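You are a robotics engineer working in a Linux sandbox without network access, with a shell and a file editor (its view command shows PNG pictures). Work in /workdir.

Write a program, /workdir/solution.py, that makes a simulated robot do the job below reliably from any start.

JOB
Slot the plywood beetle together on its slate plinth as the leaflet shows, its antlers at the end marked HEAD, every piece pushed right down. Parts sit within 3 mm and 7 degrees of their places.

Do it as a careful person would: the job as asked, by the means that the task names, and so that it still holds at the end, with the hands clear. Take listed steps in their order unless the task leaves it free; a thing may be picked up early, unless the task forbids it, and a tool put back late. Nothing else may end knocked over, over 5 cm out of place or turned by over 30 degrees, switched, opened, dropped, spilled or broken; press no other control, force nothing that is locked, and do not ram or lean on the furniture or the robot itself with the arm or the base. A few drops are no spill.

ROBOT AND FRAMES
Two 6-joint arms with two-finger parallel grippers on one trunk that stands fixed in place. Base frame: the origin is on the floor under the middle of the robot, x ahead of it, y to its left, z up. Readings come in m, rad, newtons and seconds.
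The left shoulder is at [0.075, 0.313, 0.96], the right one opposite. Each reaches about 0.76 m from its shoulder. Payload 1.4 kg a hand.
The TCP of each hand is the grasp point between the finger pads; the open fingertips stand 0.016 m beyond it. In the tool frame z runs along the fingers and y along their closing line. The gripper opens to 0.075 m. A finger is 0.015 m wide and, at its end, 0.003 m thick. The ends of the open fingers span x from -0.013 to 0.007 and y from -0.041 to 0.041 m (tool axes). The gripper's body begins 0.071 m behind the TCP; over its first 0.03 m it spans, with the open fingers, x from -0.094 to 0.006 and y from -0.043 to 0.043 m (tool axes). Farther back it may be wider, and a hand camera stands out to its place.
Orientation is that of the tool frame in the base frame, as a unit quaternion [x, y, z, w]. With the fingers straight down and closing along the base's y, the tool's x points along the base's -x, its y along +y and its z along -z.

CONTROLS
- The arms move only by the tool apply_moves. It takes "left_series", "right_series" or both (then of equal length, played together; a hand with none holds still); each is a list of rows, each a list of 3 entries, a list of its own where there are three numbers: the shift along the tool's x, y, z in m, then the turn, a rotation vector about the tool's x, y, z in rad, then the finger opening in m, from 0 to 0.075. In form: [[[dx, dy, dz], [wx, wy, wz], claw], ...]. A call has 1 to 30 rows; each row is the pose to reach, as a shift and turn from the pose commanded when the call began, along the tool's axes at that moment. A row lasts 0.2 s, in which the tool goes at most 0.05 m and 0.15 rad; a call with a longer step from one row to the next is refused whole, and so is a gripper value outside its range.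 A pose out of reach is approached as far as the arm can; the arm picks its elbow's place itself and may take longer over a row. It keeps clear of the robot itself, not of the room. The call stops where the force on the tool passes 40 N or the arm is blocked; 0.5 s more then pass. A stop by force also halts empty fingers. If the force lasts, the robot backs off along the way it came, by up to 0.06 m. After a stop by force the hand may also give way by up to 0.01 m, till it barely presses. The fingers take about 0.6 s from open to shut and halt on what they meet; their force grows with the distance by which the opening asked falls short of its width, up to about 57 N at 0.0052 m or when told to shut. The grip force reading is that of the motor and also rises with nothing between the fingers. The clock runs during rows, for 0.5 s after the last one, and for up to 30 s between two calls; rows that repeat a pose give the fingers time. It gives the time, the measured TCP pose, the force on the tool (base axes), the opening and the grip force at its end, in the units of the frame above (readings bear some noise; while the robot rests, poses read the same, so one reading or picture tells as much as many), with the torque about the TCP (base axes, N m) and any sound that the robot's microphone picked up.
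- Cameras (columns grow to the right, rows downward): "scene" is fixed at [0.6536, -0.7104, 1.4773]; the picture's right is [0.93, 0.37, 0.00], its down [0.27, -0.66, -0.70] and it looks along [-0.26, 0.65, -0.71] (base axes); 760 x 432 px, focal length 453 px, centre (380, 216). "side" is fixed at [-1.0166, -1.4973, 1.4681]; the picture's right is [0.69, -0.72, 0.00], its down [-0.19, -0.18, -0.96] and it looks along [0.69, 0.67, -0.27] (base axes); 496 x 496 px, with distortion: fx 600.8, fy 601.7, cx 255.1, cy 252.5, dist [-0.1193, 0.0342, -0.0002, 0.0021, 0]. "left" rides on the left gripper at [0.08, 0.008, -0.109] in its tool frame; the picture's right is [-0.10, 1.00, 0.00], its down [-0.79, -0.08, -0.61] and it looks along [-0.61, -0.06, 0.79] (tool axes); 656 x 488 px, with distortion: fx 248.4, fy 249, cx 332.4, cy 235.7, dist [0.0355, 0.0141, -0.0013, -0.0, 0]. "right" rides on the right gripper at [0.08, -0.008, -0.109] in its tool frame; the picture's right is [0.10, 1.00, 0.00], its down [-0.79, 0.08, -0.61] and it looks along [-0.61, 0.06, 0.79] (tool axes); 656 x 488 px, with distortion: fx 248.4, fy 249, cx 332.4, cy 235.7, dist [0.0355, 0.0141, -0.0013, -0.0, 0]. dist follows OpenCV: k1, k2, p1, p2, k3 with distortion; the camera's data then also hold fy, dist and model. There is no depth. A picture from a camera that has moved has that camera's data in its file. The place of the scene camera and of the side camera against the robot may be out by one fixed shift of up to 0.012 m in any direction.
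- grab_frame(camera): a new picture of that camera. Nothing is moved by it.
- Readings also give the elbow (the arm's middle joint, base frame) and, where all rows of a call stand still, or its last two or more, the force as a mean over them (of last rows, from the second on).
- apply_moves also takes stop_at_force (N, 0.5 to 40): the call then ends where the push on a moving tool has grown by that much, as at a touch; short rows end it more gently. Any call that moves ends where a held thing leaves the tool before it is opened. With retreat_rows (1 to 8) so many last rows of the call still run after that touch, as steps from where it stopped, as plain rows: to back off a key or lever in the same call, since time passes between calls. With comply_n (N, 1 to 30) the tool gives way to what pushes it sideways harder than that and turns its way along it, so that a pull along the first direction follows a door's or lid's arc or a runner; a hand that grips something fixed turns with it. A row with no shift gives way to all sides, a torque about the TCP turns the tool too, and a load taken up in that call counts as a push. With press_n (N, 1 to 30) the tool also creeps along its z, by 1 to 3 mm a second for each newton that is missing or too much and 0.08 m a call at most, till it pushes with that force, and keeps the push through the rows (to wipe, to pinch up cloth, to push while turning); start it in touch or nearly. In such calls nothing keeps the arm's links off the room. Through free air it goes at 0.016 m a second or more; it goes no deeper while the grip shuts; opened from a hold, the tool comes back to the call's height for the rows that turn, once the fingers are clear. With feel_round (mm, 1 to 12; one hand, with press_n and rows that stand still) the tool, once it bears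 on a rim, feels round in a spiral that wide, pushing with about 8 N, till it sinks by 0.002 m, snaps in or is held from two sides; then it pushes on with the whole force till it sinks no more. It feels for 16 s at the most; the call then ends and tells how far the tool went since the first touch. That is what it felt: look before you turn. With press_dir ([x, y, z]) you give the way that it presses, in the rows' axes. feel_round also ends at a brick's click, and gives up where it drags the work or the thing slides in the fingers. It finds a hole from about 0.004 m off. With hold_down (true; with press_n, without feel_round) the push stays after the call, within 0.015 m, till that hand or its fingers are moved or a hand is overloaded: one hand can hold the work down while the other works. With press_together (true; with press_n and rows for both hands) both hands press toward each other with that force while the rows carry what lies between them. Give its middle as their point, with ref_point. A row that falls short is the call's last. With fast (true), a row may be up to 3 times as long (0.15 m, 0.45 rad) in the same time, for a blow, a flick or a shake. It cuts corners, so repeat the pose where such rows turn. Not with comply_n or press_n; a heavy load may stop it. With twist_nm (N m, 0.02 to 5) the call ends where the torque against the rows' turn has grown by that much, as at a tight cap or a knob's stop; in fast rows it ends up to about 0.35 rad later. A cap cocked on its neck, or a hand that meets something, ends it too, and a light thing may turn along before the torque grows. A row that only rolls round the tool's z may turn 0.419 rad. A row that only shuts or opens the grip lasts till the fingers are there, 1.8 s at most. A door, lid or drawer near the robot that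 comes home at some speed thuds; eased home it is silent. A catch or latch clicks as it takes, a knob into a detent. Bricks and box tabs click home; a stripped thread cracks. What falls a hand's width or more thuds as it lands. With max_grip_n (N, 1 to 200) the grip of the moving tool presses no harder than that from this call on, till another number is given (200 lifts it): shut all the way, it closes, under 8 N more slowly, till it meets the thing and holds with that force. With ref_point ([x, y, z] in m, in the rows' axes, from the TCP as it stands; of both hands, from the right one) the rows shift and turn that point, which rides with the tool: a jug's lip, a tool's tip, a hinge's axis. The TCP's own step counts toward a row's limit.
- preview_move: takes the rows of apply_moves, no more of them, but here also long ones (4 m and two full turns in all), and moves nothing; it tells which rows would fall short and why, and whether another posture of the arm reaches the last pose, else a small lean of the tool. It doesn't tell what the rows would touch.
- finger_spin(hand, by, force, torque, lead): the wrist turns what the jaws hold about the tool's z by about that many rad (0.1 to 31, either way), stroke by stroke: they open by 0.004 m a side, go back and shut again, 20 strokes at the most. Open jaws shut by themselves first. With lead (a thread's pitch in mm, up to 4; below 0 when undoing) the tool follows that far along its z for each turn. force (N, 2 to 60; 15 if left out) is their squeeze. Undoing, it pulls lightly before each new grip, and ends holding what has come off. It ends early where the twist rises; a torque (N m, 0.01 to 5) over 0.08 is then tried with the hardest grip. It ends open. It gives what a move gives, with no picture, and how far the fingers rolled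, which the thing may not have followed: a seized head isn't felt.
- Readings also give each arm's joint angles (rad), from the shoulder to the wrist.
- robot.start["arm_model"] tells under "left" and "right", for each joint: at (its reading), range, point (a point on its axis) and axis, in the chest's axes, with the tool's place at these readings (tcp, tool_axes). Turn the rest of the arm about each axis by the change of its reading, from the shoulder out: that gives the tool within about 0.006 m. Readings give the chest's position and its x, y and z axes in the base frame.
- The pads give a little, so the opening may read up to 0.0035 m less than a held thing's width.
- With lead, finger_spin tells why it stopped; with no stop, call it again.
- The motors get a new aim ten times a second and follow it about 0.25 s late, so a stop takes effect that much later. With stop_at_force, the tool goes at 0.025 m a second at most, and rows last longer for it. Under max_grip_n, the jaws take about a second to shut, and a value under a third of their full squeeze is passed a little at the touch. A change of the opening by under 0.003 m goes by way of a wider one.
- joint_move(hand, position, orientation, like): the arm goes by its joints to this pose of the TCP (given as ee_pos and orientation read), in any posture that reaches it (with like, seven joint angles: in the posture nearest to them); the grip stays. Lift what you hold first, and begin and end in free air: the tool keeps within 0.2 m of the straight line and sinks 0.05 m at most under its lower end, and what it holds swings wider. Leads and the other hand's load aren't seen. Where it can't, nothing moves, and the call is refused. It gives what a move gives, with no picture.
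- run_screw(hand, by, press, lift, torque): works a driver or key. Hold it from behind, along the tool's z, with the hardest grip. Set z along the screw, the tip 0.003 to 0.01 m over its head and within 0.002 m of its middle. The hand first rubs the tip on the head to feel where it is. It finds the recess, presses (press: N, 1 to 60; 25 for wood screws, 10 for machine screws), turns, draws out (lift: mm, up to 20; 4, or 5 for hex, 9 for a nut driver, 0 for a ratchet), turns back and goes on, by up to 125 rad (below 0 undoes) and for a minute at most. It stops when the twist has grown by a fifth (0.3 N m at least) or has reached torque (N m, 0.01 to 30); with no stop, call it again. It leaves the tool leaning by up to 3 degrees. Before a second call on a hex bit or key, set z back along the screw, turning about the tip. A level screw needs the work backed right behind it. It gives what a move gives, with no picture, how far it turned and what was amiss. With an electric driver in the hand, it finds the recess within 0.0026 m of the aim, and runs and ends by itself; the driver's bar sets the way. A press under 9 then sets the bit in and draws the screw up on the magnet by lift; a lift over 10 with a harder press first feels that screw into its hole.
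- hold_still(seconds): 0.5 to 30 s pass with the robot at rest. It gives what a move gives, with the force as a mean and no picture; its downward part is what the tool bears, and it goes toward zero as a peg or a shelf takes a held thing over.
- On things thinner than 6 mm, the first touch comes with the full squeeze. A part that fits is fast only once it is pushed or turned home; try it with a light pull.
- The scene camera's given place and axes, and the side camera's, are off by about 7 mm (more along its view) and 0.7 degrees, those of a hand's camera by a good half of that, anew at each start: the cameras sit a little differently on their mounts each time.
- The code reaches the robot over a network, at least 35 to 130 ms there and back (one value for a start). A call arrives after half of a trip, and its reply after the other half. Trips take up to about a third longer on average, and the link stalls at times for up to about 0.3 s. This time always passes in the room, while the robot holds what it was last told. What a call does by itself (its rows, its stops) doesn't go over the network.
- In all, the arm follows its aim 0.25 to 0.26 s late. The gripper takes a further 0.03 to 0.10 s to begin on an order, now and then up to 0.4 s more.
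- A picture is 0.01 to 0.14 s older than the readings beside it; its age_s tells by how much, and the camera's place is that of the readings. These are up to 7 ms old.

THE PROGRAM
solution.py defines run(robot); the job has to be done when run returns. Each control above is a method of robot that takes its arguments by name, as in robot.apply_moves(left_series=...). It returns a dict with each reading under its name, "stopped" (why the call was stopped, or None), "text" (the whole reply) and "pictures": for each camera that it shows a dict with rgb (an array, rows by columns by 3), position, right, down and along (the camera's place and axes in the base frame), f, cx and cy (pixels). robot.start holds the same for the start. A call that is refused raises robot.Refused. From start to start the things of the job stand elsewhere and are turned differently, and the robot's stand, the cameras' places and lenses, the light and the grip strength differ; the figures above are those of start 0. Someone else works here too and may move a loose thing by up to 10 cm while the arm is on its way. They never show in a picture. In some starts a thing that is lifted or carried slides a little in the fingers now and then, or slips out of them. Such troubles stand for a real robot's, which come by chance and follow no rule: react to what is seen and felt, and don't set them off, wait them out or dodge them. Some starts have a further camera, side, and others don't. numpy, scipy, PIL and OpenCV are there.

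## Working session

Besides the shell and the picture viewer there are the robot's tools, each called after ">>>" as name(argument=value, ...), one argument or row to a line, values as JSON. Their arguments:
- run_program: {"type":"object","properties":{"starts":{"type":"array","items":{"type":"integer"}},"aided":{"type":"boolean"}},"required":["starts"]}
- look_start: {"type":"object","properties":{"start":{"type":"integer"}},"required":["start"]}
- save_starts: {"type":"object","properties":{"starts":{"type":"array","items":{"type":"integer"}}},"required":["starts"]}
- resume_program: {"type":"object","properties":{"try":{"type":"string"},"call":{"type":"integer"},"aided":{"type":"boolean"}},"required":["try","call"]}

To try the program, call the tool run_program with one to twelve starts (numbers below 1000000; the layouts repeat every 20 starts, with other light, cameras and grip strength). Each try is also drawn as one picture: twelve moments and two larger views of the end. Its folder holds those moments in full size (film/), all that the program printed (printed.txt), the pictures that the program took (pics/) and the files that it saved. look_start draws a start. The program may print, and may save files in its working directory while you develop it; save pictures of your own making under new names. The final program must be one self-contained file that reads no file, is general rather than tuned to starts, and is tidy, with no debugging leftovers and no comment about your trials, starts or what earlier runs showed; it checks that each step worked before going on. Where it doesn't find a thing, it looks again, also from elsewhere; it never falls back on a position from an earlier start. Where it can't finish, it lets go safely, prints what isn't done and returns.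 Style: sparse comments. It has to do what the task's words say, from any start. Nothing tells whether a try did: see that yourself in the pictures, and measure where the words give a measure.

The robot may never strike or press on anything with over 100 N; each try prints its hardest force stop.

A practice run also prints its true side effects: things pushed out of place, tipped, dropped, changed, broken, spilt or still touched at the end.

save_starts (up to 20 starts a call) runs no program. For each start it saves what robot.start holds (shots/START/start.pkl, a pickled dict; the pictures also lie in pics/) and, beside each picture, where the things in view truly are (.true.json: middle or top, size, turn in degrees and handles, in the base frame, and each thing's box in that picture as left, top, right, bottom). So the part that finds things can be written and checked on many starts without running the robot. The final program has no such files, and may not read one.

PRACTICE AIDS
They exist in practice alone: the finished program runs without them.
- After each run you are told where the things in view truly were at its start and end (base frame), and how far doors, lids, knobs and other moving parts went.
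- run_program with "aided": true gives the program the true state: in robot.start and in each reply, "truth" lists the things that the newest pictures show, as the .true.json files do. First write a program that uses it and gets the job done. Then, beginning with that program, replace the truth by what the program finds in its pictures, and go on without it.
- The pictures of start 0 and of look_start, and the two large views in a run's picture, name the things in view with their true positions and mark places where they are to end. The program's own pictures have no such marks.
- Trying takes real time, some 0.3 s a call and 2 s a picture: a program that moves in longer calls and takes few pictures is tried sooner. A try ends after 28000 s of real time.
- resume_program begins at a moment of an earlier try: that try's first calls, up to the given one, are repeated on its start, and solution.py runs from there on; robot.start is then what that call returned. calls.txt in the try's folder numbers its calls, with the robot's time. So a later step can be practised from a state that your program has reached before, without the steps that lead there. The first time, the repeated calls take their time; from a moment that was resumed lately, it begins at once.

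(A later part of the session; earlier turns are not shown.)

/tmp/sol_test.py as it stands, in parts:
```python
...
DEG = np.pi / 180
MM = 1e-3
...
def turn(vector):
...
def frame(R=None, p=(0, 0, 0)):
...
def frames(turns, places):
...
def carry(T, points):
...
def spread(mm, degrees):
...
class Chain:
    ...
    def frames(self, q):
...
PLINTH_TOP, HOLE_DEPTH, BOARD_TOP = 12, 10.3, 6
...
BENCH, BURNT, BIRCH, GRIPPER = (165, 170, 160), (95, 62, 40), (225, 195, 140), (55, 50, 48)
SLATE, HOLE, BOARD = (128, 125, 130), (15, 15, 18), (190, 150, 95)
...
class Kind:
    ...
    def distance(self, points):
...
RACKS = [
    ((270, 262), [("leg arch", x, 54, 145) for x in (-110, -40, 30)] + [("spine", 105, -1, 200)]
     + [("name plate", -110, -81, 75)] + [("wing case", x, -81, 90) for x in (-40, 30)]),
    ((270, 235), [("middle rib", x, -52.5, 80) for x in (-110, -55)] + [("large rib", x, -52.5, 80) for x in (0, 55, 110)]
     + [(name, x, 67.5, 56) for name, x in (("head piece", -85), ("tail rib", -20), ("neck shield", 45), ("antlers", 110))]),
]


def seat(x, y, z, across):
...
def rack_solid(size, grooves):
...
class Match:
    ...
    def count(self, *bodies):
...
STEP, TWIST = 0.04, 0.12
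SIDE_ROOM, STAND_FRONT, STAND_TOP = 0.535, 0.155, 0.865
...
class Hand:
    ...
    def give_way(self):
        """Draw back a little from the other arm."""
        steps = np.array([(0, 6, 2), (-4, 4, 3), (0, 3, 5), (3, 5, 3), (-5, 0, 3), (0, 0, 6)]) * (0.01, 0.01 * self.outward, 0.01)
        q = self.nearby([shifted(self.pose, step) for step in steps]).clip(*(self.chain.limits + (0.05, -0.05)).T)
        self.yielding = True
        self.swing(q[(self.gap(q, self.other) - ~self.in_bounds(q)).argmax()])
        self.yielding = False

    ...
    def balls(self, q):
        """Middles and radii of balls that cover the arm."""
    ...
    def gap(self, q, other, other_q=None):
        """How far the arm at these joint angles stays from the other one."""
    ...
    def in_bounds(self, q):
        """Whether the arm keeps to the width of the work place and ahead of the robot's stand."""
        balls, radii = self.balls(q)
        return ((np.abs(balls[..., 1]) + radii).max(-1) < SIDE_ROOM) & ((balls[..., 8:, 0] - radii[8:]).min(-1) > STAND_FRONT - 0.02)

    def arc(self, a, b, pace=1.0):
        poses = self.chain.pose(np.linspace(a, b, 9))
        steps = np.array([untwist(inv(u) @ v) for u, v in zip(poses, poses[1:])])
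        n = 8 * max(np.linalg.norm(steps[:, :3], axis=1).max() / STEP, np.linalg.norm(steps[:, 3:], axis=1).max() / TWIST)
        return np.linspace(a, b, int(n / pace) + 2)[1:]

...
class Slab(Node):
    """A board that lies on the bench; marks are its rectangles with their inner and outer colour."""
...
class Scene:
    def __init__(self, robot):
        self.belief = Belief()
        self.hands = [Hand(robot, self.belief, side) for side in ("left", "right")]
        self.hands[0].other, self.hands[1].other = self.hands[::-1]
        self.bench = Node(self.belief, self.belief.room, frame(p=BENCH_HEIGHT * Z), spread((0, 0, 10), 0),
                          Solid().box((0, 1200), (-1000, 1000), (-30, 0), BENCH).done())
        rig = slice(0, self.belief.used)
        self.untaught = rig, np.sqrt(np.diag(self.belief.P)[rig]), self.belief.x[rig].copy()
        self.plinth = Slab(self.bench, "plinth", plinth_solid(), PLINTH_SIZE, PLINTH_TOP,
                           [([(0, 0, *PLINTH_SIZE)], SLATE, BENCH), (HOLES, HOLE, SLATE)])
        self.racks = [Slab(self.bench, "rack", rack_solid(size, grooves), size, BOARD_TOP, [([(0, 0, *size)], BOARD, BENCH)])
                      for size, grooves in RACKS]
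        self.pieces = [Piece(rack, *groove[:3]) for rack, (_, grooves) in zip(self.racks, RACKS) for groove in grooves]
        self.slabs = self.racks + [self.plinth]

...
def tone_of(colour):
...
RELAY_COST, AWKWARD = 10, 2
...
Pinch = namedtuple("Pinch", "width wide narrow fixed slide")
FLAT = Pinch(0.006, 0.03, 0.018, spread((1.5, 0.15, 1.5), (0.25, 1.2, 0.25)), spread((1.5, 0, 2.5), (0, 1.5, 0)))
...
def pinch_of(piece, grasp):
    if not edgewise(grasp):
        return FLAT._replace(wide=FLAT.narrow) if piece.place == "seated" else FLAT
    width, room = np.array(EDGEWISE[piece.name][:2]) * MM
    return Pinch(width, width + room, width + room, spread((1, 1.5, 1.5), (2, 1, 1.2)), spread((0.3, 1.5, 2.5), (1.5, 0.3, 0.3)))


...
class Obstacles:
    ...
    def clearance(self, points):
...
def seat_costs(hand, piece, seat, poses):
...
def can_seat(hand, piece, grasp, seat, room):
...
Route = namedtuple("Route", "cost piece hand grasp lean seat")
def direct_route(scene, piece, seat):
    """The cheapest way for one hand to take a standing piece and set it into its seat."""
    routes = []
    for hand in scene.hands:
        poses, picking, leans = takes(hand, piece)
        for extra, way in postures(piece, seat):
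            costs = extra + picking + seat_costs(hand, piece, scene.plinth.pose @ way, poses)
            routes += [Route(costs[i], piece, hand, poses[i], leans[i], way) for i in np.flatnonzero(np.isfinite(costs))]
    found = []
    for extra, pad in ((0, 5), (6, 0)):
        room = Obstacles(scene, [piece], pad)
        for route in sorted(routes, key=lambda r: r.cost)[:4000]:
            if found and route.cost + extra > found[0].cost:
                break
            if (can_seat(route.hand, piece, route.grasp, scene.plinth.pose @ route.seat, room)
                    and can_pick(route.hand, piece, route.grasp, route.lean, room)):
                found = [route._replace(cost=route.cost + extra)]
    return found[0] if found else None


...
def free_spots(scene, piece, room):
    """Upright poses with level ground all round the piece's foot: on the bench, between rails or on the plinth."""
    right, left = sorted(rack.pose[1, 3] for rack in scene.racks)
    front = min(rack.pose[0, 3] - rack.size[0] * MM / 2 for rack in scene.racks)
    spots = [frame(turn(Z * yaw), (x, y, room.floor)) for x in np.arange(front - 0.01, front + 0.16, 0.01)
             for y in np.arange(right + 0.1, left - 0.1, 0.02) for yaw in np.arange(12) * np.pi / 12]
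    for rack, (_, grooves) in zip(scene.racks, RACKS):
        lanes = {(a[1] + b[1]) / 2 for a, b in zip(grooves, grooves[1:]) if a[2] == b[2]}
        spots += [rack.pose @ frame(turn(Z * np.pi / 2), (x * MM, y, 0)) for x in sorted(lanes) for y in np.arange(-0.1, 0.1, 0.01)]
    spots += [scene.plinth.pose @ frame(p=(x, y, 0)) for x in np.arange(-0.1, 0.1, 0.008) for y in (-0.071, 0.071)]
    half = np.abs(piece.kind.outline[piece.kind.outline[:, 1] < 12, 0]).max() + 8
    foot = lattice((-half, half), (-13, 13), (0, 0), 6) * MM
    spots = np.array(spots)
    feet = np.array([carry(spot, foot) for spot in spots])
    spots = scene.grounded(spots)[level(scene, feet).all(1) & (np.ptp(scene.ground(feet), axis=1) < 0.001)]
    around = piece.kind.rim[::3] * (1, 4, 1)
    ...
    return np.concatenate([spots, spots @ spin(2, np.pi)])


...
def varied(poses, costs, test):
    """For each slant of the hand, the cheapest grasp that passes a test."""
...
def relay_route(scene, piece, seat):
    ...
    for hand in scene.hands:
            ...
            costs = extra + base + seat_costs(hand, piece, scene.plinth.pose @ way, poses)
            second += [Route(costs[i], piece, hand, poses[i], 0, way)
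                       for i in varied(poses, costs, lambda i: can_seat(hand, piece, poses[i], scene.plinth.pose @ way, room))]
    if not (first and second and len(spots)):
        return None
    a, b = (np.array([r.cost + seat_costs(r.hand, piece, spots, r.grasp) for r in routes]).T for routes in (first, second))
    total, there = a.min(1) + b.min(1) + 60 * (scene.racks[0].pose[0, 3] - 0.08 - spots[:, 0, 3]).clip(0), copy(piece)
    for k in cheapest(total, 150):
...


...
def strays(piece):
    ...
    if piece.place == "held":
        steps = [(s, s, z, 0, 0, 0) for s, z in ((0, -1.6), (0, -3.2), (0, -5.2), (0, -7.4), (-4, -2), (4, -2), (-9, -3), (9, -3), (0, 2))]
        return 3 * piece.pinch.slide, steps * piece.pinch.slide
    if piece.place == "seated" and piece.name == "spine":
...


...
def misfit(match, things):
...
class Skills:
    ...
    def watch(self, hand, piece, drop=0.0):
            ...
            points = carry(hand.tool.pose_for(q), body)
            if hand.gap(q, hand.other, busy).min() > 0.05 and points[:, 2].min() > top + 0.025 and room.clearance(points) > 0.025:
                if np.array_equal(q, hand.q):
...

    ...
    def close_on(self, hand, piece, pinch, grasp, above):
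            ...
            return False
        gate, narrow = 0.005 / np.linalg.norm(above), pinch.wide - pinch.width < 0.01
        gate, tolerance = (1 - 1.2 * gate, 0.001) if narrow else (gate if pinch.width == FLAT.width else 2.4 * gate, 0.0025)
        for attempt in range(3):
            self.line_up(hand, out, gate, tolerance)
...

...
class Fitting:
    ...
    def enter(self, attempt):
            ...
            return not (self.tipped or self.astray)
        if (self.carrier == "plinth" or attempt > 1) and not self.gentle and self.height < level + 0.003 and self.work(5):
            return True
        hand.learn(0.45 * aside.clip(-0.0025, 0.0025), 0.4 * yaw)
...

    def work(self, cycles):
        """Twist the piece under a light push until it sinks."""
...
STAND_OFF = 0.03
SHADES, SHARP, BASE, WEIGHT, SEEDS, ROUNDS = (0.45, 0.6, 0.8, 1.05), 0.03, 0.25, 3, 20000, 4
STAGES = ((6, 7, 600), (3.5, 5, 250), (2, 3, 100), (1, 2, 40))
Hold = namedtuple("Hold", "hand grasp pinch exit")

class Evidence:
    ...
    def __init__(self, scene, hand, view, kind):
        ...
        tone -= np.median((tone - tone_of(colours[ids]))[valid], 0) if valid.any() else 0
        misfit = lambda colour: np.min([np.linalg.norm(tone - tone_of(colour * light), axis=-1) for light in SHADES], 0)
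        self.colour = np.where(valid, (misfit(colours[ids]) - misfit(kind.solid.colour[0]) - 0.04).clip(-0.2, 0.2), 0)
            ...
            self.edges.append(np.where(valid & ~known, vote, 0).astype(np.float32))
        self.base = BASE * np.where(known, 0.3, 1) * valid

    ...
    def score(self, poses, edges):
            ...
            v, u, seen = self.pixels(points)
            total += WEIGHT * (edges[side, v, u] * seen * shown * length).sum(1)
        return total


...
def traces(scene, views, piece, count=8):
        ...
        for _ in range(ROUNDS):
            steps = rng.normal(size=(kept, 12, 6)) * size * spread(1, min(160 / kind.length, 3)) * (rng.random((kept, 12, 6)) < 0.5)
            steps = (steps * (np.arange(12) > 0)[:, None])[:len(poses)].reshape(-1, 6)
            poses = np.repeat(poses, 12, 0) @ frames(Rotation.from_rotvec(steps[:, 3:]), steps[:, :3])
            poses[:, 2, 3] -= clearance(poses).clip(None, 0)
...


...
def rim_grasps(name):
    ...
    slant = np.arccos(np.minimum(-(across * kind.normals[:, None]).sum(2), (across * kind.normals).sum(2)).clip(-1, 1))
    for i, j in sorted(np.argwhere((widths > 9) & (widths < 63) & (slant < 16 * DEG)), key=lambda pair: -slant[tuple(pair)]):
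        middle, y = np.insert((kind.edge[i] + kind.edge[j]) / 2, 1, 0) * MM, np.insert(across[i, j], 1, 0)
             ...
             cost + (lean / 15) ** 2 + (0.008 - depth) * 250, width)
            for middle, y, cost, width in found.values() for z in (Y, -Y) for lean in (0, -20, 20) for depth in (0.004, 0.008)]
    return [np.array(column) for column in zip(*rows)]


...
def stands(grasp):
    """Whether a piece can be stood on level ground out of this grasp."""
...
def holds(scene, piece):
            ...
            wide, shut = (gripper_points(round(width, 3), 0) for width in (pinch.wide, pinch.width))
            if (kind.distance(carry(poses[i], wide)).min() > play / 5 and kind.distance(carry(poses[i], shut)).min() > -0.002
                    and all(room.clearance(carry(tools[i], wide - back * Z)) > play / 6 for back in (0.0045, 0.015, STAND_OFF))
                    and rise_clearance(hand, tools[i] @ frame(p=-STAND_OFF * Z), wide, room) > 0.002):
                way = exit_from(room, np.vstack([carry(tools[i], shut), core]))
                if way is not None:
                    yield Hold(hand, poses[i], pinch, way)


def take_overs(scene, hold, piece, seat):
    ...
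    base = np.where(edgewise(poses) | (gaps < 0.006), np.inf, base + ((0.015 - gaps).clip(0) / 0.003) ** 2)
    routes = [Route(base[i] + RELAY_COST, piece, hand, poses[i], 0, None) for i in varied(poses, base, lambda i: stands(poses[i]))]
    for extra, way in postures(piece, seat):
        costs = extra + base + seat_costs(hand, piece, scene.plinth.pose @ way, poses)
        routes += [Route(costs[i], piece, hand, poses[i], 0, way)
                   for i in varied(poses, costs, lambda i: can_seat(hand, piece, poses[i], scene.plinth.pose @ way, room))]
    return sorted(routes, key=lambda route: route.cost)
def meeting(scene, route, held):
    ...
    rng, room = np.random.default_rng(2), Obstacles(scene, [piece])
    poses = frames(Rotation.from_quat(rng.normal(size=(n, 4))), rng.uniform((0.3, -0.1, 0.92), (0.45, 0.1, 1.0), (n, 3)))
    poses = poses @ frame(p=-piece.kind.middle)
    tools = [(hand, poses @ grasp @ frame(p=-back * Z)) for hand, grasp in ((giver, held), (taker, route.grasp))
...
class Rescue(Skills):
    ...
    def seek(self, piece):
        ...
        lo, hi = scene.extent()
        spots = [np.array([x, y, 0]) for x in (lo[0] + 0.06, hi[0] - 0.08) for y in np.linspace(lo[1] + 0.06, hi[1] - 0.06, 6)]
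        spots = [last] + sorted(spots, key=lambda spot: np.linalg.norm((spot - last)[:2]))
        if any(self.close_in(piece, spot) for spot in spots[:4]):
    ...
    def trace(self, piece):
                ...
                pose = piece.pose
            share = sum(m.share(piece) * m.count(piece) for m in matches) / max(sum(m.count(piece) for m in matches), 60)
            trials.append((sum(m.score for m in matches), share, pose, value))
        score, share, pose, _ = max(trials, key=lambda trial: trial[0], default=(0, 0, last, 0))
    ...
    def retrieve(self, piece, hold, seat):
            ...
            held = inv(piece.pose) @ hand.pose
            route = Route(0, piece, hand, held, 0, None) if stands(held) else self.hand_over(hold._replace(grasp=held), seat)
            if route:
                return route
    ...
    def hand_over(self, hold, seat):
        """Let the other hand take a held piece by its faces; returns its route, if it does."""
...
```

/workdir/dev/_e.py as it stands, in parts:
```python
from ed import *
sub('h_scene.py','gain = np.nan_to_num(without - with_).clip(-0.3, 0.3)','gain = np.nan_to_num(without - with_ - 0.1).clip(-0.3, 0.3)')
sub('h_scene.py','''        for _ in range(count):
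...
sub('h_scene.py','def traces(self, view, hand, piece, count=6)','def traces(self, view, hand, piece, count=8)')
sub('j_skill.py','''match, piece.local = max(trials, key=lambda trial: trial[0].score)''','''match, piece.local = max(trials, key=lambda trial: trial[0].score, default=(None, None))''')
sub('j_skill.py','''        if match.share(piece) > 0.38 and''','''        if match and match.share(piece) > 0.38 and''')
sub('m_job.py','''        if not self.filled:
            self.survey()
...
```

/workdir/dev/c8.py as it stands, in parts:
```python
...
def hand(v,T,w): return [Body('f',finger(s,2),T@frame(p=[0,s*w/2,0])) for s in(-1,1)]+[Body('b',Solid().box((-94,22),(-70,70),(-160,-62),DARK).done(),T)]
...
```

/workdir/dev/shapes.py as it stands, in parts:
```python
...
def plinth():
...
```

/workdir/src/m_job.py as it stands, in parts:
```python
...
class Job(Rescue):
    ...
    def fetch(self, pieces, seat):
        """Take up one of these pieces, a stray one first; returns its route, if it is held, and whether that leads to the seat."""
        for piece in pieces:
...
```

```bash
cd /workdir; cat src/b_solid.py src/c_view.py src/d_chain.py src/f_belief.py
```

```text
class Solid:
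    """Flat faces with a colour each, and the edges between them."""

    def __init__(self):
        self.faces, self.normal, self.colour, self.edges = [], [], [], []

    def face(self, corners, normal, colour):
        self.faces.append(np.asarray(corners, float))
        self.normal.append(normal)
        self.colour.append(colour)
        return len(self.faces) - 1

    def prism(self, outline, axis, lo, hi, colour, rim=None):
        outline = np.asarray(outline, float)
        nxt = np.roll(outline, -1, 0)
        sense = np.sign((outline[:, 0] * nxt[:, 1] - outline[:, 1] * nxt[:, 0]).sum())
        a, b = (np.insert(outline, axis, h, 1) * MM for h in (lo, hi))
        first = self.face(a, -np.eye(3)[axis], colour)
        self.face(b, np.eye(3)[axis], colour)
        n = len(outline)
        for i in range(n):
            j = (i + 1) % n
            d = sense * (outline[j] - outline[i])
            normal = np.insert([d[1], -d[0]], axis, 0) / np.hypot(*d)
            side = self.face([a[i], a[j], b[j], b[i]], normal, rim or colour)
            self.edges += [(a[i], a[j], side, first), (b[i], b[j], side, first + 1),
                           (a[j], b[j], side, first + 2 + j)]
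        return self

    def box(self, xs, ys, zs, colour, side=None):
        return self.prism(rectangle(xs, ys), 2, *zs, colour, side)

    def loft(self, rings, colour):
        rings = np.asarray(rings, float) * MM
        middle, n, first = rings.mean((0, 1)), rings.shape[1], len(self.faces)
        quads = [[a[i], a[(i + 1) % n], b[(i + 1) % n], b[i]] for a, b in zip(rings, rings[1:]) for i in range(n)]
        for quad in quads + [rings[0], rings[-1]]:
            normal = np.cross(quad[2] - quad[0], quad[3] - quad[1])
            self.face(quad, normal * np.sign(normal @ (np.mean(quad, 0) - middle)) / np.linalg.norm(normal), colour)
        for k, quad in enumerate(quads):
            self.edges.append((quad[1], quad[2], first + k, first + k - k % n + (k + 1) % n))
            if k < n:
                self.edges.append((quad[0], quad[1], first + k, first + len(quads)))
        return self

    def patch(self, outline, axis, at, sign, colour):
        corners = np.insert(np.asarray(outline, float), axis, at + 0.02 * sign, 1) * MM
        k = self.face(corners, sign * np.eye(3)[axis], colour)
        self.edges += [(a, b, k, k) for a, b in zip(corners, np.roll(corners, -1, 0))]
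        return self

    def done(self):
        self.normal = np.array(self.normal, float)
        self.colour = np.array(self.colour, float)
        self.anchor = np.array([f[0] for f in self.faces])
        self.corners = np.vstack(self.faces)
        self.first = np.cumsum([0] + [len(f) for f in self.faces])
        self.a, self.b, self.f0, self.f1 = (np.array(c) for c in zip(*self.edges))
        return self


def rectangle(xs, ys):
    return [(xs[0], ys[0]), (xs[1], ys[0]), (xs[1], ys[1]), (xs[0], ys[1])]
NEAR = 0.015
GAMMA = 2.2


class View:
    """A picture with its camera; all geometry is done in an ideal pinhole image."""

    def __init__(self, picture):
        self.picture = picture
        self.light = cv2.GaussianBlur((picture["rgb"].astype(np.float32) / 255) ** GAMMA, (0, 0), 0.5)
        self.h, self.w = self.light.shape[:2]
        self.dist = np.array(picture.get("dist", np.zeros(5)), float)
        self.f = picture["f"] * (1 + 2.5 * max(self.dist[0], 0))
        self.c = np.array([picture["cx"], picture["cy"]])
        axes = np.array([picture[k] for k in ("right", "down", "along")]).T
        self.told = frame(Rotation.from_matrix(axes).as_matrix(), picture["position"])
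        self.pose = self.told

    def project(self, points):
        return self.f * points[..., :2] / points[..., 2:] + self.c

    def pixel(self, uv):
        x, y = np.moveaxis((uv - self.c) / self.f, -1, 0)
        k1, k2, p1, p2, k3 = self.dist
        r = x * x + y * y
        s = 1 + r * (k1 + r * (k2 + r * k3))
        u = self.picture["f"] * (x * s + 2 * p1 * x * y + p2 * (r + 2 * x * x))
        v = self.picture.get("fy", self.picture["f"]) * (y * s + p1 * (r + 2 * y * y) + 2 * p2 * x * y)
        return np.stack([u, v], -1) + self.c

    def inside(self, uv, margin=2):
        px = self.pixel(uv)
        near = (np.abs(uv - self.c) < (self.w * 0.7, self.h * 0.7)).all(-1)
        return near & (px > margin).all(-1) & (px < (self.w - 1 - margin, self.h - 1 - margin)).all(-1)

    def sample(self, uv):
        px = self.pixel(uv).astype(np.float32)
        return cv2.remap(self.light, px, None, cv2.INTER_CUBIC, borderMode=cv2.BORDER_REPLICATE).clip(0)

    def render(self, bodies):
        """Face number and inverse depth of every pixel, and the colour of every face."""
        ids = np.zeros((self.h, self.w), np.int32)
        near = np.zeros((self.h, self.w), np.float32)
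        xs = ((np.arange(self.w) - self.c[0]) / self.f).astype(np.float32)
        ys = ((np.arange(self.h) - self.c[1]) / self.f).astype(np.float32)
        colours, starts = [np.full((1, 3), np.nan)], [1]
        to_camera = inv(self.pose)
        for body in bodies:
            s, T = body.solid, to_camera @ body.pose
            normal = s.normal @ T[:3, :3].T
            offset = (normal * carry(T, s.anchor)).sum(1)
            corners = carry(T, s.corners)
            for k in np.flatnonzero(offset < -1e-6):
                poly = clip_near(corners[s.first[k]:s.first[k + 1]])
                if poly is None:
                    continue
                uv = self.project(poly)
                u0, v0 = np.maximum(uv.min(0), 0).astype(int)
                u1, v1 = np.minimum(uv.max(0) + 2, (self.w, self.h)).astype(int)
                if u1 <= u0 or v1 <= v0:
                    continue
                mask = np.zeros((v1 - v0, u1 - u0), np.uint8)
                cv2.fillPoly(mask, [np.round((uv - (u0, v0)) * 16).astype(np.int32)], 1, shift=4)
                n = (normal[k] / offset[k]).astype(np.float32)
                w = n[0] * xs[u0:u1] + (n[1] * ys[v0:v1, None] + n[2])
                w = np.clip(w, 1 / poly[:, 2].max(), 1 / poly[:, 2].min())
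                hit = (mask > 0) & (w > near[v0:v1, u0:u1])
                near[v0:v1, u0:u1][hit] = w[hit]
                ids[v0:v1, u0:u1][hit] = starts[-1] + k
            colours.append(s.colour * (0.78 + 0.22 * s.normal @ body.pose[2, :3])[:, None])
            starts.append(starts[-1] + len(s.faces))
        return ids, near, np.vstack(colours), starts

    def edge_points(self, bodies, wanted, step=4.0):
        """Points on the visible edges of the wanted bodies, with the colour step expected there."""
        ids, near, colours, starts = self.render(bodies)
        tone = np.log(colours + 12)
        rows = []
        for index, body in enumerate(bodies):
            if body not in wanted:
                continue
            s, T = body.solid, inv(self.pose) @ body.pose
            front = ((s.normal @ T[:3, :3].T) * carry(T, s.anchor)).sum(1) < 0
            a, b = carry(T, s.a), carry(T, s.b)
            size = np.linalg.norm(b - a, axis=1) * self.f / np.maximum((a[:, 2] + b[:, 2]) / 2, 0.06)
            count = np.where((front[s.f0] | front[s.f1]) & (size > 2.5), np.clip(size // step, 1, 120), 0).astype(int)
            e = np.repeat(np.arange(len(count)), count)
            t = (np.arange(len(e)) - np.repeat(np.cumsum(count) - count, count) + 0.75) / (count[e] + 0.5)
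            P = a[e] + t[:, None] * (b - a)[e]
            keep = P[:, 2] > 2 * NEAR
            e, t, P = e[keep], t[keep], P[keep]
            uv = self.project(P)
            d = (b - a)[e]
            along = d[:, :2] - P[:, :2] * d[:, 2:] / P[:, 2:]
            length = np.linalg.norm(along, axis=1) + 1e-12
            normal = along[:, ::-1] * (1, -1) / length[:, None]
            keep = self.inside(uv, 4) & (uv > 3).all(1) & (uv < (self.w - 4, self.h - 4)).all(1)
            keep &= length * self.f / P[:, 2] > 2.5
            e, t, P, uv, normal = e[keep], t[keep], P[keep], uv[keep], normal[keep]
            side, own, clear = [], False, True
            for sign in (-1.6, 1.6):
                u, v = np.round(uv + sign * normal).astype(int).T
                k = ids[v, u]
                mine = (k == starts[index] + s.f0[e]) | (k == starts[index] + s.f1[e])
                same = (k >= starts[index]) & (k < starts[index + 1])
                slack = np.where(same, 0.008, 0.003)
                own, clear = own | mine, clear & (mine | (near[v, u] * (P[:, 2] - slack) < 1))
                side.append(k)
            jump = tone[side[1]] - tone[side[0]]
            keep = own & clear & (side[0] != side[1]) & ~(np.linalg.norm(jump, axis=1) < 0.16)
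            local = s.a[e] + t[:, None] * (s.b - s.a)[e]
            rows.append([c[keep] for c in (np.full(len(e), index), local, uv, normal, jump)])
        return [np.concatenate(c) for c in zip(*rows)]

    def candidates(self, uv, normal, jump, reach, scale=1.0):
        """Up to five picture edges along each normal: their offsets and how well they match."""
        n = int(reach / scale) + 5
        s = np.arange(-n, n + 1) * scale
        line = uv[:, None] + s[:, None] * normal[:, None]
        across = normal[:, None, ::-1] * (1.2, -1.2)
        profile = sum(self.sample(line + k * across) for k in (-1, 0, 1)) / 3
        tone = np.log(255 * profile ** (1 / GAMMA) + 12)
        slope = tone[:, 2:] - tone[:, :-2]
        slope -= 0.4 * slope.mean(2, keepdims=True)
        known = np.isfinite(jump[:, 0])
        want = np.nan_to_num(jump - 0.4 * jump.mean(1, keepdims=True))
        strength = np.linalg.norm(want, axis=1)
        size = np.linalg.norm(slope, axis=2) + 1e-6
        agree = np.einsum("nsc,nc->ns", slope, want) / size / (strength[:, None] + 1e-6)
        agree = np.where(known[:, None], agree.clip(0) ** 2, 0.4)
        score = size * agree * self.inside(line[:, 1:-1])
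        peak = np.zeros_like(score)
        peak[:, 3:-3] = score[:, 3:-3] * (score[:, 3:-3] >= score[:, 2:-4]) * (score[:, 3:-3] > score[:, 4:-2])
        k = np.argsort(-peak, 1)[:, :5]
        row = np.arange(len(k))[:, None]
        value = peak[row, k]
        k = k.clip(3, score.shape[1] - 4)
        rise = profile[:, 2:] - profile[:, :-2]
        g = np.stack([(rise[row, k + j] * rise[row, k]).sum(-1) for j in range(-3, 4)], -1)
        top = 1 + g[..., 1:6].argmax(-1)[..., None]
        lo, mid, hi = (np.take_along_axis(g, top + j, -1)[..., 0] for j in (-1, 0, 1))
        fine = (0.5 * (hi - lo) / np.maximum(2 * mid - lo - hi, 1e-6)).clip(-1, 1)
        offset = (k + top[..., 0] - 3 + fine + 1 - n) * scale
        level = 0.10 + 0.15 * np.where(known, strength, 0.4)[:, None]
        return offset, value ** 2 / (value ** 2 + level ** 2)


def clip_near(poly):
    ahead = poly[:, 2] > NEAR
    if ahead.all() or not ahead.any():
        return poly if ahead.all() else None
    out = []
    for a, b in zip(poly, np.roll(poly, -1, 0)):
        if a[2] > NEAR:
            out.append(a)
        if (a[2] > NEAR) != (b[2] > NEAR):
            out.append(a + (b - a) * (NEAR - a[2]) / (b[2] - a[2]))
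    return np.array(out)
def spin(axis, angle):
    T = np.zeros(np.shape(angle) + (4, 4))
    i, j = (axis + 1) % 3, (axis + 2) % 3
    T[..., axis, axis] = T[..., 3, 3] = 1
    T[..., i, i] = T[..., j, j] = np.cos(angle)
    T[..., j, i] = np.sin(angle)
    T[..., i, j] = -np.sin(angle)
    return T


class Chain:
    """Closed-form kinematics of one arm: azimuth, three pitches, wrist yaw and roll."""

    AXES = (2, 1, 1, 1, 2, 0)

    def __init__(self, start, side):
        model = start["arm_model"][side]
        self.real = [i for i, axis in enumerate(model["axis"]) if np.any(axis)]
        chest = frame(np.array(start["chest axes"]).T, start["chest position"])
        point = carry(chest, model["point"])[self.real]
        axis = (np.array(model["axis"]) @ chest[:3, :3].T)[self.real]
        tool = chest @ frame(Rotation.from_matrix(np.array(model["tool_axes"]).T).as_matrix(), model["tcp"])
        wrist = point[5] + axis[5] * ((point[4] - point[5]) @ axis[5])
        self.upper, self.fore, self.link = np.linalg.norm(np.diff([*point[1:4], wrist], axis=0), axis=1)
        self.root = np.r_[point[0, :2], point[1, 2]]
        self.out = np.linalg.norm(point[1] - self.root)
        self.wrist = carry(inv(tool), wrist)
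        self.tool = frame(np.array([-Z, Y, X]).T) @ frame(p=-self.wrist)
        self.steps = [self.root, self.out * X, self.upper * X, self.fore * X, self.link * X, 0 * X]
        self.sign = np.ones(6)
        home = self.solve(tool)
        own = [T[:3, k] for T, k in zip(self.frames(home), self.AXES)]
        self.sign = np.sign((own * axis).sum(1))
        self.zero = home - self.sign * np.array(model["at"])[self.real]
        self.limits = np.sort(self.zero[:, None] + self.sign[:, None] * np.array(model["range"])[self.real], 1)
        self.limits[2, 0] = max(self.limits[2, 0], 0.03)

    def frames(self, q):
        T, out = np.eye(4), []
        for k, (step, axis) in enumerate(zip(self.steps, self.AXES)):
            T = T @ frame(p=step) @ spin(axis, q[..., k])
            out.append(T)
        return out

    def pose(self, q):
        return self.frames(q)[-1] @ self.tool

    def solve(self, T):
        wrist = T[..., :3, :3] @ self.wrist + T[..., :3, 3] - self.root
        azimuth = np.arctan2(wrist[..., 1], wrist[..., 0])
        R = (spin(2, -azimuth) @ T)[..., :3, :3]
        pitch = np.arctan2(-R[..., 2, 2], R[..., 0, 2])
        yaw = np.arcsin(R[..., 1, 2].clip(-1, 1))
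        roll = np.arctan2(R[..., 1, 0], R[..., 1, 1])
        r = np.hypot(wrist[..., 0], wrist[..., 1]) - self.out - self.link * np.cos(pitch)
        h = wrist[..., 2] + self.link * np.sin(pitch)
        a, b, d = self.upper, self.fore, np.hypot(r, h)
        elbow = np.arccos(((d * d - a * a - b * b) / (2 * a * b)).clip(-1, 1))
        shoulder = np.arctan2(-h, r) - np.arctan2(b * np.sin(elbow), a + b * np.cos(elbow))
        return np.stack([azimuth, shoulder, elbow, pitch - shoulder - elbow, yaw, roll], -1)

    def spare(self, q):
        """How much farther the elbow could stretch the arm."""
        return (self.upper + self.fore) * (1 - np.cos(q[..., 2].clip(0) / 2))

    def slack(self, q):
        return np.minimum(q - self.limits[:, 0], self.limits[:, 1] - q).min(-1)

    def jacobian(self, q):
        frames = self.frames(q)
        tip = (frames[-1] @ self.tool)[:3, 3]
        return np.array([np.r_[np.cross(T[:3, k], tip - T[:3, 3]), T[:3, k]] for T, k in zip(frames, self.AXES)]).T

    def load(self, q):
        """Rough gravity torque on each joint."""
        frames = self.frames(q)
        masses = ((1, 0.13, 1.4), (2, 0.12, 1.0), (4, 0, 0.8), (5, 0.08, 0.8))
        return np.array([sum(9.81 * kg * np.cross(Z, carry(frames[i], along * X) - T[:3, 3]) @ T[:3, axis]
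                             for i, along, kg in masses if i >= j) for j, (T, axis) in enumerate(zip(frames, self.AXES))])
EDGE_BIAS = spread(0.12, 0.08)


class Node:
    """A frame that rides on another one; the belief holds how far it is off its nominal place."""

    def __init__(self, belief, parent, local, sd, solid=None, name=""):
        self.belief, self.solid, self.name = belief, solid, name
        self.at = belief.grow(np.ones(6))
        belief.nodes.append(self)
        self.put(parent, local, sd)

    def put(self, parent, local, sd, pose=None):
        self.parent, self.local = parent, local
        off = 0 if pose is None else untwist(inv(parent.pose @ local) @ pose)
        self.belief.reset(self.at, sd, off)

    def loosen(self, sd):
        self.belief.P[self.at, self.at] += np.diag(sd ** 2)

    @property
    def off(self):
        return self.belief.x[self.at]

    @property
    def sd(self):
        return np.sqrt(np.diag(self.belief.P)[self.at])

    def support(self):
        return self.parent.pose @ self.local, self.parent.motion.copy()

    def refresh(self):
        nominal, self.motion = self.support()
        self.pose = nominal @ twist(self.off)
        self.motion[:, self.at] += adjoint(frame(nominal[:3, :3], self.pose[:3, 3]))


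class Room:
    parent, pose = None, np.eye(4)

    def __init__(self, size):
        self.motion = np.zeros((6, size))


class Belief:
    """One Gaussian over the errors of the arms and of all poses, updated by matching edges."""

    SIZE = 200

    def __init__(self):
        self.x, self.P = np.zeros(self.SIZE), np.zeros((self.SIZE, self.SIZE))
        self.room, self.nodes, self.used = Room(self.SIZE), [], 0
        self.rng = np.random.default_rng(0)

    def grow(self, sd, mean=0):
        at = slice(self.used, self.used + len(sd))
        self.used = at.stop
        self.x[at], self.P[at, at] = mean, np.diag(np.square(sd))
        return at

    def reset(self, at, sd, mean=0):
        self.P[at], self.P[:, at] = 0, 0
        self.x[at], self.P[at, at] = mean, np.diag(sd ** 2)
        self.refresh()

    def fade(self, at, keep, sd):
        self.x[at] *= keep
        self.P[at] *= keep
        self.P[:, at] *= keep
        self.P[at, at] += np.diag((1 - keep ** 2) * sd ** 2)

    def refresh(self, x=None):
        if x is not None:
            self.x = x.copy()
        done, todo = {self.room}, self.nodes
        while todo:
            for node in todo:
                if node.parent in done:
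                    node.refresh()
                    done.add(node)
            todo = [node for node in todo if node not in done]

    def supposing(self, camera, body, step, origin=None):
        """The likeliest state in which the camera sees the body as if it had moved by this step."""
        A = adjoint(inv(body.pose)) @ (body.motion - camera.motion)
        S = A @ self.P @ A.T + np.diag(spread((1, 1, 30), (8, 8, 0.5)) ** 2)
        return (self.x if origin is None else origin) + self.P @ A.T @ np.linalg.solve(S, step)

    def draw(self, scale=1.0):
        values, vectors = np.linalg.eigh(self.P)
        return self.x + scale * vectors @ (np.sqrt(values.clip(0)) * self.rng.normal(size=self.SIZE))

    def match(self, view, camera, bodies, wanted, start=None, blur=10.0):
        """Fit the state to one picture, without taking the result over."""
        prior, result = self.x, Match(self.x, self.P)
        x = prior if start is None else start
        for _ in range(5):
            self.refresh(x)
            view.pose = camera.pose
            index, local, uv, normal, jump = view.edge_points(bodies, wanted)
            if len(index) < 12:
                break
            seen, first, group = np.unique(index, return_index=True, return_inverse=True)
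            seen = [bodies[i] for i in seen]
            world = np.vstack([carry(b.pose, p) for b, p in zip(seen, np.split(local, first[1:]))])
            P = carry(inv(view.pose), world)
            g = view.f / P[:, 2:] * np.c_[normal, -(normal * P[:, :2]).sum(1) / P[:, 2]] @ view.pose[:3, :3].T
            rows = np.c_[g, np.cross(world, g)]
            outer = rows[:, :, None] * rows[:, None, :]
            A = np.vstack([b.motion - camera.motion for b in seen])
            PA = self.P @ A.T
            S = A @ PA + block_diag(*[adjoint(b.pose) * EDGE_BIAS ** 2 @ adjoint(b.pose).T for b in seen])
            own = np.array([S[k:k + 6, k:k + 6] for k in range(0, len(S), 6)])
            width = np.clip(1.3 * np.sqrt((outer * own[group]).sum((1, 2)) + 0.5), 0.7, blur)
            blur = width.max()
            offset, quality = view.candidates(uv, normal, jump, 2 * blur + 2, 2.0 if blur > 5 else 1.0)
            y0, y = A @ (prior - x), np.zeros(len(S))
            for shrink in (1, 1, 0.8, 0.8, 0.65, 0.5, 0.5, 0.4, 0.4, 0.4):
                s = np.maximum(width * shrink, 0.65)
                miss = offset - (rows * y.reshape(-1, 6)[group]).sum(1)[:, None]
                w = quality * np.exp(-0.5 * (miss / s[:, None]) ** 2)
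                w /= w.sum(1, keepdims=True) + 0.3
                trust = 1 / (0.25 + 1.0 * s * s)
                H = block_diag(*np.add.reduceat(outer * (trust * w.sum(1))[:, None, None], first))
                b = np.add.reduceat(rows * (trust * (w * offset).sum(1))[:, None], first).ravel()
                gain = np.eye(len(S)) + H @ S
                pull = np.linalg.solve(gain, b - H @ y0)
                y = y0 + S @ pull
            x = prior + PA @ pull
            if blur < 1.8:
                hits = np.add.reduceat(w.sum(1), first)
                result = Match(x, self.P - PA @ np.linalg.solve(gain, H) @ PA.T, pull @ S @ pull,
                               dict(zip(seen, zip(hits, np.bincount(group)))))
                break
            blur = max(0.45 * blur, 1.5)
        self.refresh(prior)
        return result

    def accept(self, match):
        self.P = (match.P + match.P.T) / 2
        self.refresh(match.x)


class Match:
    def __init__(self, x, P, strain=0.0, edges=None):
        self.x, self.P, self.edges = x, P, edges or {}
        self.score = sum(hits - 0.28 * count for hits, count in self.edges.values()) - strain / 2

    def count(self, *bodies):
        return sum(self.edges.get(body, (0, 0))[1] for body in bodies)

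    def share(self, *bodies):
        return sum(self.edges.get(body, (0, 0))[0] for body in bodies) / max(self.count(*bodies), 1)
```

```bash
cd /workdir; cp -r src /tmp/src_036pre; cat > /tmp/e2.py <<'EOF'
import sys
sys.path.insert(0,'dev'); from ed import *
sub('d_chain.py','''        return np.array([sum(9.81 * kg * np.cross(Z, carry(frames[i], along * X) - T[:3, 3]) @ T[:3, axis]
                             for i, along, kg in masses if i >= j) for j, (T, axis) in enumerate(zip(frames, self.AXES))])''','''        return np.array([sum(9.81 * kg * np.cross(Z, carry(frames[i], along * X) - T[:3, 3]) @ T[:3, axis]
                             for i, along, kg in masses if i >= j)
                         for j, (T, axis) in enumerate(zip(frames, self.AXES))])''')
sub('e_kit.py','''    ((270, 235), [("middle rib", x, -52.5, 80) for x in (-110, -55)] + [("large rib", x, -52.5, 80) for x in (0, 55, 110)]
     + [(name, x, 67.5, 56) for name, x in (("head piece", -85), ("tail rib", -20), ("neck shield", 45), ("antlers", 110))]),''','''    ((270, 235), [("middle rib", x, -52.5, 80) for x in (-110, -55)]
     + [("large rib", x, -52.5, 80) for x in (0, 55, 110)]
     + [(name, x, 67.5, 56)
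        for name, x in (("head piece", -85), ("tail rib", -20), ("neck shield", 45), ("antlers", 110))]),''')
sub('g_hand.py','''        steps = np.array([(0, 6, 2), (-4, 4, 3), (0, 3, 5), (3, 5, 3), (-5, 0, 3), (0, 0, 6)]) * (0.01, 0.01 * self.outward, 0.01)
''','''        steps = (np.array([(0, 6, 2), (-4, 4, 3), (0, 3, 5), (3, 5, 3), (-5, 0, 3), (0, 0, 6)])
                 * (0.01, 0.01 * self.outward, 0.01))
''')
sub('g_hand.py','''        return ((np.abs(balls[..., 1]) + radii).max(-1) < SIDE_ROOM) & ((balls[..., 8:, 0] - radii[8:]).min(-1) > STAND_FRONT - 0.02)''','''        return (((np.abs(balls[..., 1]) + radii).max(-1) < SIDE_ROOM)
                & ((balls[..., 8:, 0] - radii[8:]).min(-1) > STAND_FRONT - 0.02))''')
sub('g_hand.py','''        n = 8 * max(np.linalg.norm(steps[:, :3], axis=1).max() / STEP, np.linalg.norm(steps[:, 3:], axis=1).max() / TWIST)''','''        n = 8 * max(np.linalg.norm(steps[:, :3], axis=1).max() / STEP,
                    np.linalg.norm(steps[:, 3:], axis=1).max() / TWIST)''')
sub('h_scene.py','''        self.racks = [Slab(self.bench, "rack", rack_solid(size, grooves), size, BOARD_TOP, [([(0, 0, *size)], BOARD, BENCH)])
                      for size, grooves in RACKS]''','''        self.racks = [Slab(self.bench, "rack", rack_solid(size, grooves), size, BOARD_TOP,
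                           [([(0, 0, *size)], BOARD, BENCH)]) for size, grooves in RACKS]''')
sub('i_plan.py','''    return Pinch(width, width + room, width + room, spread((1, 1.5, 1.5), (2, 1, 1.2)), spread((0.3, 1.5, 2.5), (1.5, 0.3, 0.3)))''','''    return Pinch(width, width + room, width + room,
                 spread((1, 1.5, 1.5), (2, 1, 1.2)), spread((0.3, 1.5, 2.5), (1.5, 0.3, 0.3)))''')
sub('i_plan.py','''            routes += [Route(costs[i], piece, hand, poses[i], leans[i], way) for i in np.flatnonzero(np.isfinite(costs))]''','''            routes += [Route(costs[i], piece, hand, poses[i], leans[i], way)
                       for i in np.flatnonzero(np.isfinite(costs))]''')
sub('i_plan.py','''        spots += [rack.pose @ frame(turn(Z * np.pi / 2), (x * MM, y, 0)) for x in sorted(lanes) for y in np.arange(-0.1, 0.1, 0.01)]''','''        spots += [rack.pose @ frame(turn(Z * np.pi / 2), (x * MM, y, 0))
                  for x in sorted(lanes) for y in np.arange(-0.1, 0.1, 0.01)]''')
sub('i_plan.py','''            second += [Route(costs[i], piece, hand, poses[i], 0, way)
                       for i in varied(poses, costs, lambda i: can_seat(hand, piece, poses[i], scene.plinth.pose @ way, room))]''','''            fits = varied(poses, costs, lambda i: can_seat(hand, piece, poses[i], scene.plinth.pose @ way, room))
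            second += [Route(costs[i], piece, hand, poses[i], 0, way) for i in fits]''')
sub('i_plan.py','''    a, b = (np.array([r.cost + seat_costs(r.hand, piece, spots, r.grasp) for r in routes]).T for routes in (first, second))''','''    a, b = (np.array([r.cost + seat_costs(r.hand, piece, spots, r.grasp) for r in routes]).T
            for routes in (first, second))''')
sub('j_skill.py','''        steps = [(s, s, z, 0, 0, 0) for s, z in ((0, -1.6), (0, -3.2), (0, -5.2), (0, -7.4), (-4, -2), (4, -2), (-9, -3), (9, -3), (0, 2))]
        return 3 * piece.pinch.slide, steps * piece.pinch.slide''','''        slides = (0, -1.6), (0, -3.2), (0, -5.2), (0, -7.4), (-4, -2), (4, -2), (-9, -3), (9, -3), (0, 2)
        return 3 * piece.pinch.slide, [(s, s, z, 0, 0, 0) for s, z in slides] * piece.pinch.slide''')
sub('j_skill.py','''            if hand.gap(q, hand.other, busy).min() > 0.05 and points[:, 2].min() > top + 0.025 and room.clearance(points) > 0.025:''','''            if (hand.gap(q, hand.other, busy).min() > 0.05 and points[:, 2].min() > top + 0.025
                    and room.clearance(points) > 0.025):''')
sub('j_skill.py','''        gate, narrow = 0.005 / np.linalg.norm(above), pinch.wide - pinch.width < 0.01
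        gate, tolerance = (1 - 1.2 * gate, 0.001) if narrow else (gate if pinch.width == FLAT.width else 2.4 * gate, 0.0025)
''','''        gate, tolerance = 0.005 / np.linalg.norm(above), 0.0025
        if pinch.wide - pinch.width < 0.01:
            gate, tolerance = 1 - 1.2 * gate, 0.001
        elif pinch.width != FLAT.width:
            gate *= 2.4
''')
sub('k_fitting.py','''        if (self.carrier == "plinth" or attempt > 1) and not self.gentle and self.height < level + 0.003 and self.work(5):
            return True''','''        may_twist = (self.carrier == "plinth" or attempt > 1) and not self.gentle
        if may_twist and self.height < level + 0.003 and self.work(5):
            return True''')
sub('l_rescue.py','''SHADES, SHARP, BASE, WEIGHT, SEEDS, ROUNDS = (0.45, 0.6, 0.8, 1.05), 0.03, 0.25, 3, 20000, 4
STAGES = ((6, 7, 600), (3.5, 5, 250), (2, 3, 100), (1, 2, 40))
''','''LIGHTING = 0.45, 0.6, 0.8, 1.05
SHARP, EDGE_TOLL, EDGE_WEIGHT = 0.03, 0.25, 3
# The search for a lost piece: random poses, refined in stages of a step size, a blur and the number kept.
SEEDS, ROUNDS, STAGES = 20000, 4, ((6, 7, 600), (3.5, 5, 250), (2, 3, 100), (1, 2, 40))
''')
sub('l_rescue.py','for light in SHADES]','for light in LIGHTING]')
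sub('l_rescue.py','self.base = BASE *','self.base = EDGE_TOLL *')
sub('l_rescue.py','total += WEIGHT *','total += EDGE_WEIGHT *')
sub('l_rescue.py','''        misfit = lambda colour: np.min([np.linalg.norm(tone - tone_of(colour * light), axis=-1) for light in LIGHTING], 0)
        self.colour = np.where(valid, (misfit(colours[ids]) - misfit(kind.solid.colour[0]) - 0.04).clip(-0.2, 0.2), 0)''','''        unlike = lambda colour: np.min([np.linalg.norm(tone - tone_of(colour * k), axis=-1) for k in LIGHTING], 0)
        self.colour = np.where(valid, (unlike(colours[ids]) - unlike(kind.solid.colour[0]) - 0.04).clip(-0.2, 0.2), 0)''')
sub('l_rescue.py','''            steps = rng.normal(size=(kept, 12, 6)) * size * spread(1, min(160 / kind.length, 3)) * (rng.random((kept, 12, 6)) < 0.5)
''','''            steps = rng.normal(size=(kept, 12, 6)) * size * spread(1, min(160 / kind.length, 3))
            steps *= rng.random(steps.shape) < 0.5
''')
sub('l_rescue.py','''    for i, j in sorted(np.argwhere((widths > 9) & (widths < 63) & (slant < 16 * DEG)), key=lambda pair: -slant[tuple(pair)]):''','''    pairs = np.argwhere((widths > 9) & (widths < 63) & (slant < 16 * DEG))
    for i, j in sorted(pairs, key=lambda pair: -slant[tuple(pair)]):''')
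sub('l_rescue.py','''            for middle, y, cost, width in found.values() for z in (Y, -Y) for lean in (0, -20, 20) for depth in (0.004, 0.008)]''','''            for middle, y, cost, width in found.values()
            for z in (Y, -Y) for lean in (0, -20, 20) for depth in (0.004, 0.008)]''')
sub('l_rescue.py','''            if (kind.distance(carry(poses[i], wide)).min() > play / 5 and kind.distance(carry(poses[i], shut)).min() > -0.002
                    and all(room.clearance(carry(tools[i], wide - back * Z)) > play / 6 for back in (0.0045, 0.015, STAND_OFF))
''','''            if (kind.distance(carry(poses[i], wide)).min() > play / 5
                    and kind.distance(carry(poses[i], shut)).min() > -0.002
                    and all(room.clearance(carry(tools[i], wide - back * Z)) > play / 6
                            for back in (0.0045, 0.015, STAND_OFF))
''')
sub('l_rescue.py','''    routes = [Route(base[i] + RELAY_COST, piece, hand, poses[i], 0, None) for i in varied(poses, base, lambda i: stands(poses[i]))]''','''    routes = [Route(base[i] + RELAY_COST, piece, hand, poses[i], 0, None)
              for i in varied(poses, base, lambda i: stands(poses[i]))]''')
sub('l_rescue.py','''        routes += [Route(costs[i], piece, hand, poses[i], 0, way)
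                   for i in varied(poses, costs, lambda i: can_seat(hand, piece, poses[i], scene.plinth.pose @ way, room))]''','''        fits = varied(poses, costs, lambda i: can_seat(hand, piece, poses[i], scene.plinth.pose @ way, room))
        routes += [Route(costs[i], piece, hand, poses[i], 0, way) for i in fits]''')
sub('l_rescue.py','''    poses = frames(Rotation.from_quat(rng.normal(size=(n, 4))), rng.uniform((0.3, -0.1, 0.92), (0.45, 0.1, 1.0), (n, 3)))
    poses = poses @ frame(p=-piece.kind.middle)''','''    turns = Rotation.from_quat(rng.normal(size=(n, 4)))
    poses = frames(turns, rng.uniform((0.3, -0.1, 0.92), (0.45, 0.1, 1.0), (n, 3))) @ frame(p=-piece.kind.middle)''')
sub('l_rescue.py','''        spots = [np.array([x, y, 0]) for x in (lo[0] + 0.06, hi[0] - 0.08) for y in np.linspace(lo[1] + 0.06, hi[1] - 0.06, 6)]''','''        spots = [np.array([x, y, 0])
                 for x in (lo[0] + 0.06, hi[0] - 0.08) for y in np.linspace(lo[1] + 0.06, hi[1] - 0.06, 6)]''')
sub('l_rescue.py','''            share = sum(m.share(piece) * m.count(piece) for m in matches) / max(sum(m.count(piece) for m in matches), 60)
''','''            count = max(sum(m.count(piece) for m in matches), 60)
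            share = sum(m.share(piece) * m.count(piece) for m in matches) / count
''')
sub('l_rescue.py','''            route = Route(0, piece, hand, held, 0, None) if stands(held) else self.hand_over(hold._replace(grasp=held), seat)
            if route:''','''            if stands(held):
                return Route(0, piece, hand, held, 0, None)
            route = self.hand_over(hold._replace(grasp=held), seat)
            if route:''')
sub('m_job.py','''"""Take up one of these pieces, a stray one first; returns its route, if it is held, and whether that leads to the seat."""''','''"""Take up one of these pieces, a stray one first; returns its route and whether that leads to the seat."""''')
EOF
python /tmp/e2.py; python dev/build.py /tmp/sol_test.py; awk 'length>120{print FNR": "$0}' /tmp/sol_test.py; python -m pyflakes /tmp/sol_test.py 2>&1 | head; grep -n "SHADES\|\bBASE\b\|\bWEIGHT\b" -r src dev/*.py | head; cat dev/driver.py
```

```text
2549 lines; longest 120
python3.13: No module named pyflakes
import sys; sys.path.insert(0,'/workdir/dev')
import lib
from lib import *
RESUME={};LIMIT=16
def run(robot):
    robot=Counted(robot);st=int(os.getcwd().split('start')[1].split('_')[0])
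    if st in RESUME:
        K,robot.n=load('/workdir/runs/'+RESUME[st],robot);K.filled=len(K.scene.seated());K.__class__=J=Job
        if not hasattr(K.scene,'untaught'):
            K.scene.untaught=Scene(Fake(st%20)).untaught
            for h in K.hands: h.bearings=True
        K.survey=lambda: K.__dict__.pop('survey')
        def again(r):
            lib.Job=J;return K
        lib.Job=again
    del SEATS[LIMIT:]
    lib.print=lambda *a,**k:(print(*a,**k),k or note('END',*a))
    lib.run(robot)
```

```bash
cd /workdir/dev; time python toy.py 12 2>&1 | tail -8; cat sm; cat fin.py
```

```text
The beetle is built, with every piece right down.
#!/bin/bash
for d in /workdir/runs/$1*; do echo "== $(basename $d) $(tail -n1 $d/log.txt | cut -c1-5)s $(grep '#####' $d/log.txt | tail -n1 | cut -c11-)"
awk 'function out(){if(n)printf "%s p%d w%d%s | ",n,p,w,x} /=====/{out(); s=$0; sub(/.*===== /,"",s); split(s,a," "); n=a[1]; if(s~/False/)n=n"(relay)"; if(match(s,/lean -?[1-9][0-9]*/))n=n"/"substr(s,RSTART+5,RLENGTH-5); p=0;w=0;x=""} / peck /{p++} /wiggled/{w++} /refit/{x=x" R"} END{out();print ""}' $d/log.txt; grep -E '!!|END|not seated' $d/log.txt | grep -v 'arm was blocked' | cut -c1-150 | head -4; done
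from lib import *
for run in sorted(r for r in os.listdir('/workdir/runs') if any(r.startswith(a) for a in sys.argv[1:])):
    if not os.path.exists(f'/workdir/runs/{run}/c16.pkl'): continue
    i=max(int(f[1:4]) for f in os.listdir(f'/workdir/runs/{run}') if f[0]=='k' and f.endswith('pkl'))
    K,h,v,m,tag=relook(run,i);S=K.scene;out=[]
    for p in S.seated():
        d=inv(S.plinth.pose@p.seat)@p.pose;c=np.array([0,0,p.kind.height*MM/2])
        out.append((np.linalg.norm(rotvec(d[:3,:3]))/DEG,np.linalg.norm(carry(d,c)-c)/MM,p.name,rotvec(d[:3,:3])/DEG))
    print(run,tag,'|',*['%s %.1f %s'%(o[2],o[0],o[3].round(1)) for o in sorted(out,key=lambda o:-o[0])[:2]],'|',*['%s %.1fmm'%(o[2],o[1]) for o in sorted(out,key=lambda o:-o[1])[:2]])
real	1m24.736s
user	1m23.976s
sys	0m0.820s
```

```bash
cd /workdir; python dev/build.py; cp solution.py /tmp/solution_036.py; cp -r src /tmp/src_036; python - <<'EOF'
import ast,builtins
src=open('/workdir/solution.py').read();t=ast.parse(src)
names={n.id for n in ast.walk(t) if isinstance(n,ast.Name) and isinstance(n.ctx,ast.Load)}
attrs={n.attr for n in ast.walk(t) if isinstance(n,ast.Attribute)}
top=set()
for n in t.body:
    if isinstance(n,(ast.FunctionDef,ast.ClassDef)): top.add(n.name)
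    elif isinstance(n,ast.Assign):
        top|={m.id for tg in n.targets for m in ast.walk(tg) if isinstance(m,ast.Name)}
    elif isinstance(n,(ast.Import,ast.ImportFrom)): top|={a.asname or a.name for a in n.names}
print('unused top',top-names)
meth={m.name for n in t.body if isinstance(n,ast.ClassDef) for m in n.body if isinstance(m,ast.FunctionDef)}
print('unused methods',meth-attrs)
# unused locals
for f in ast.walk(t):
    if isinstance(f,ast.FunctionDef):
        st={n.id for n in ast.walk(f) if isinstance(n,ast.Name) and isinstance(n.ctx,ast.Store)}|{a.arg for a in f.args.args}
        ld={n.id for n in ast.walk(f) if isinstance(n,ast.Name) and isinstance(n.ctx,ast.Load)}
        u=st-ld-{'_','self'}
        if u: print(f.name,u)
EOF
```

```text
2549 lines; longest 120
unused top {'run'}
unused methods set()
watch {'cost'}
close_on {'attempt'}
```

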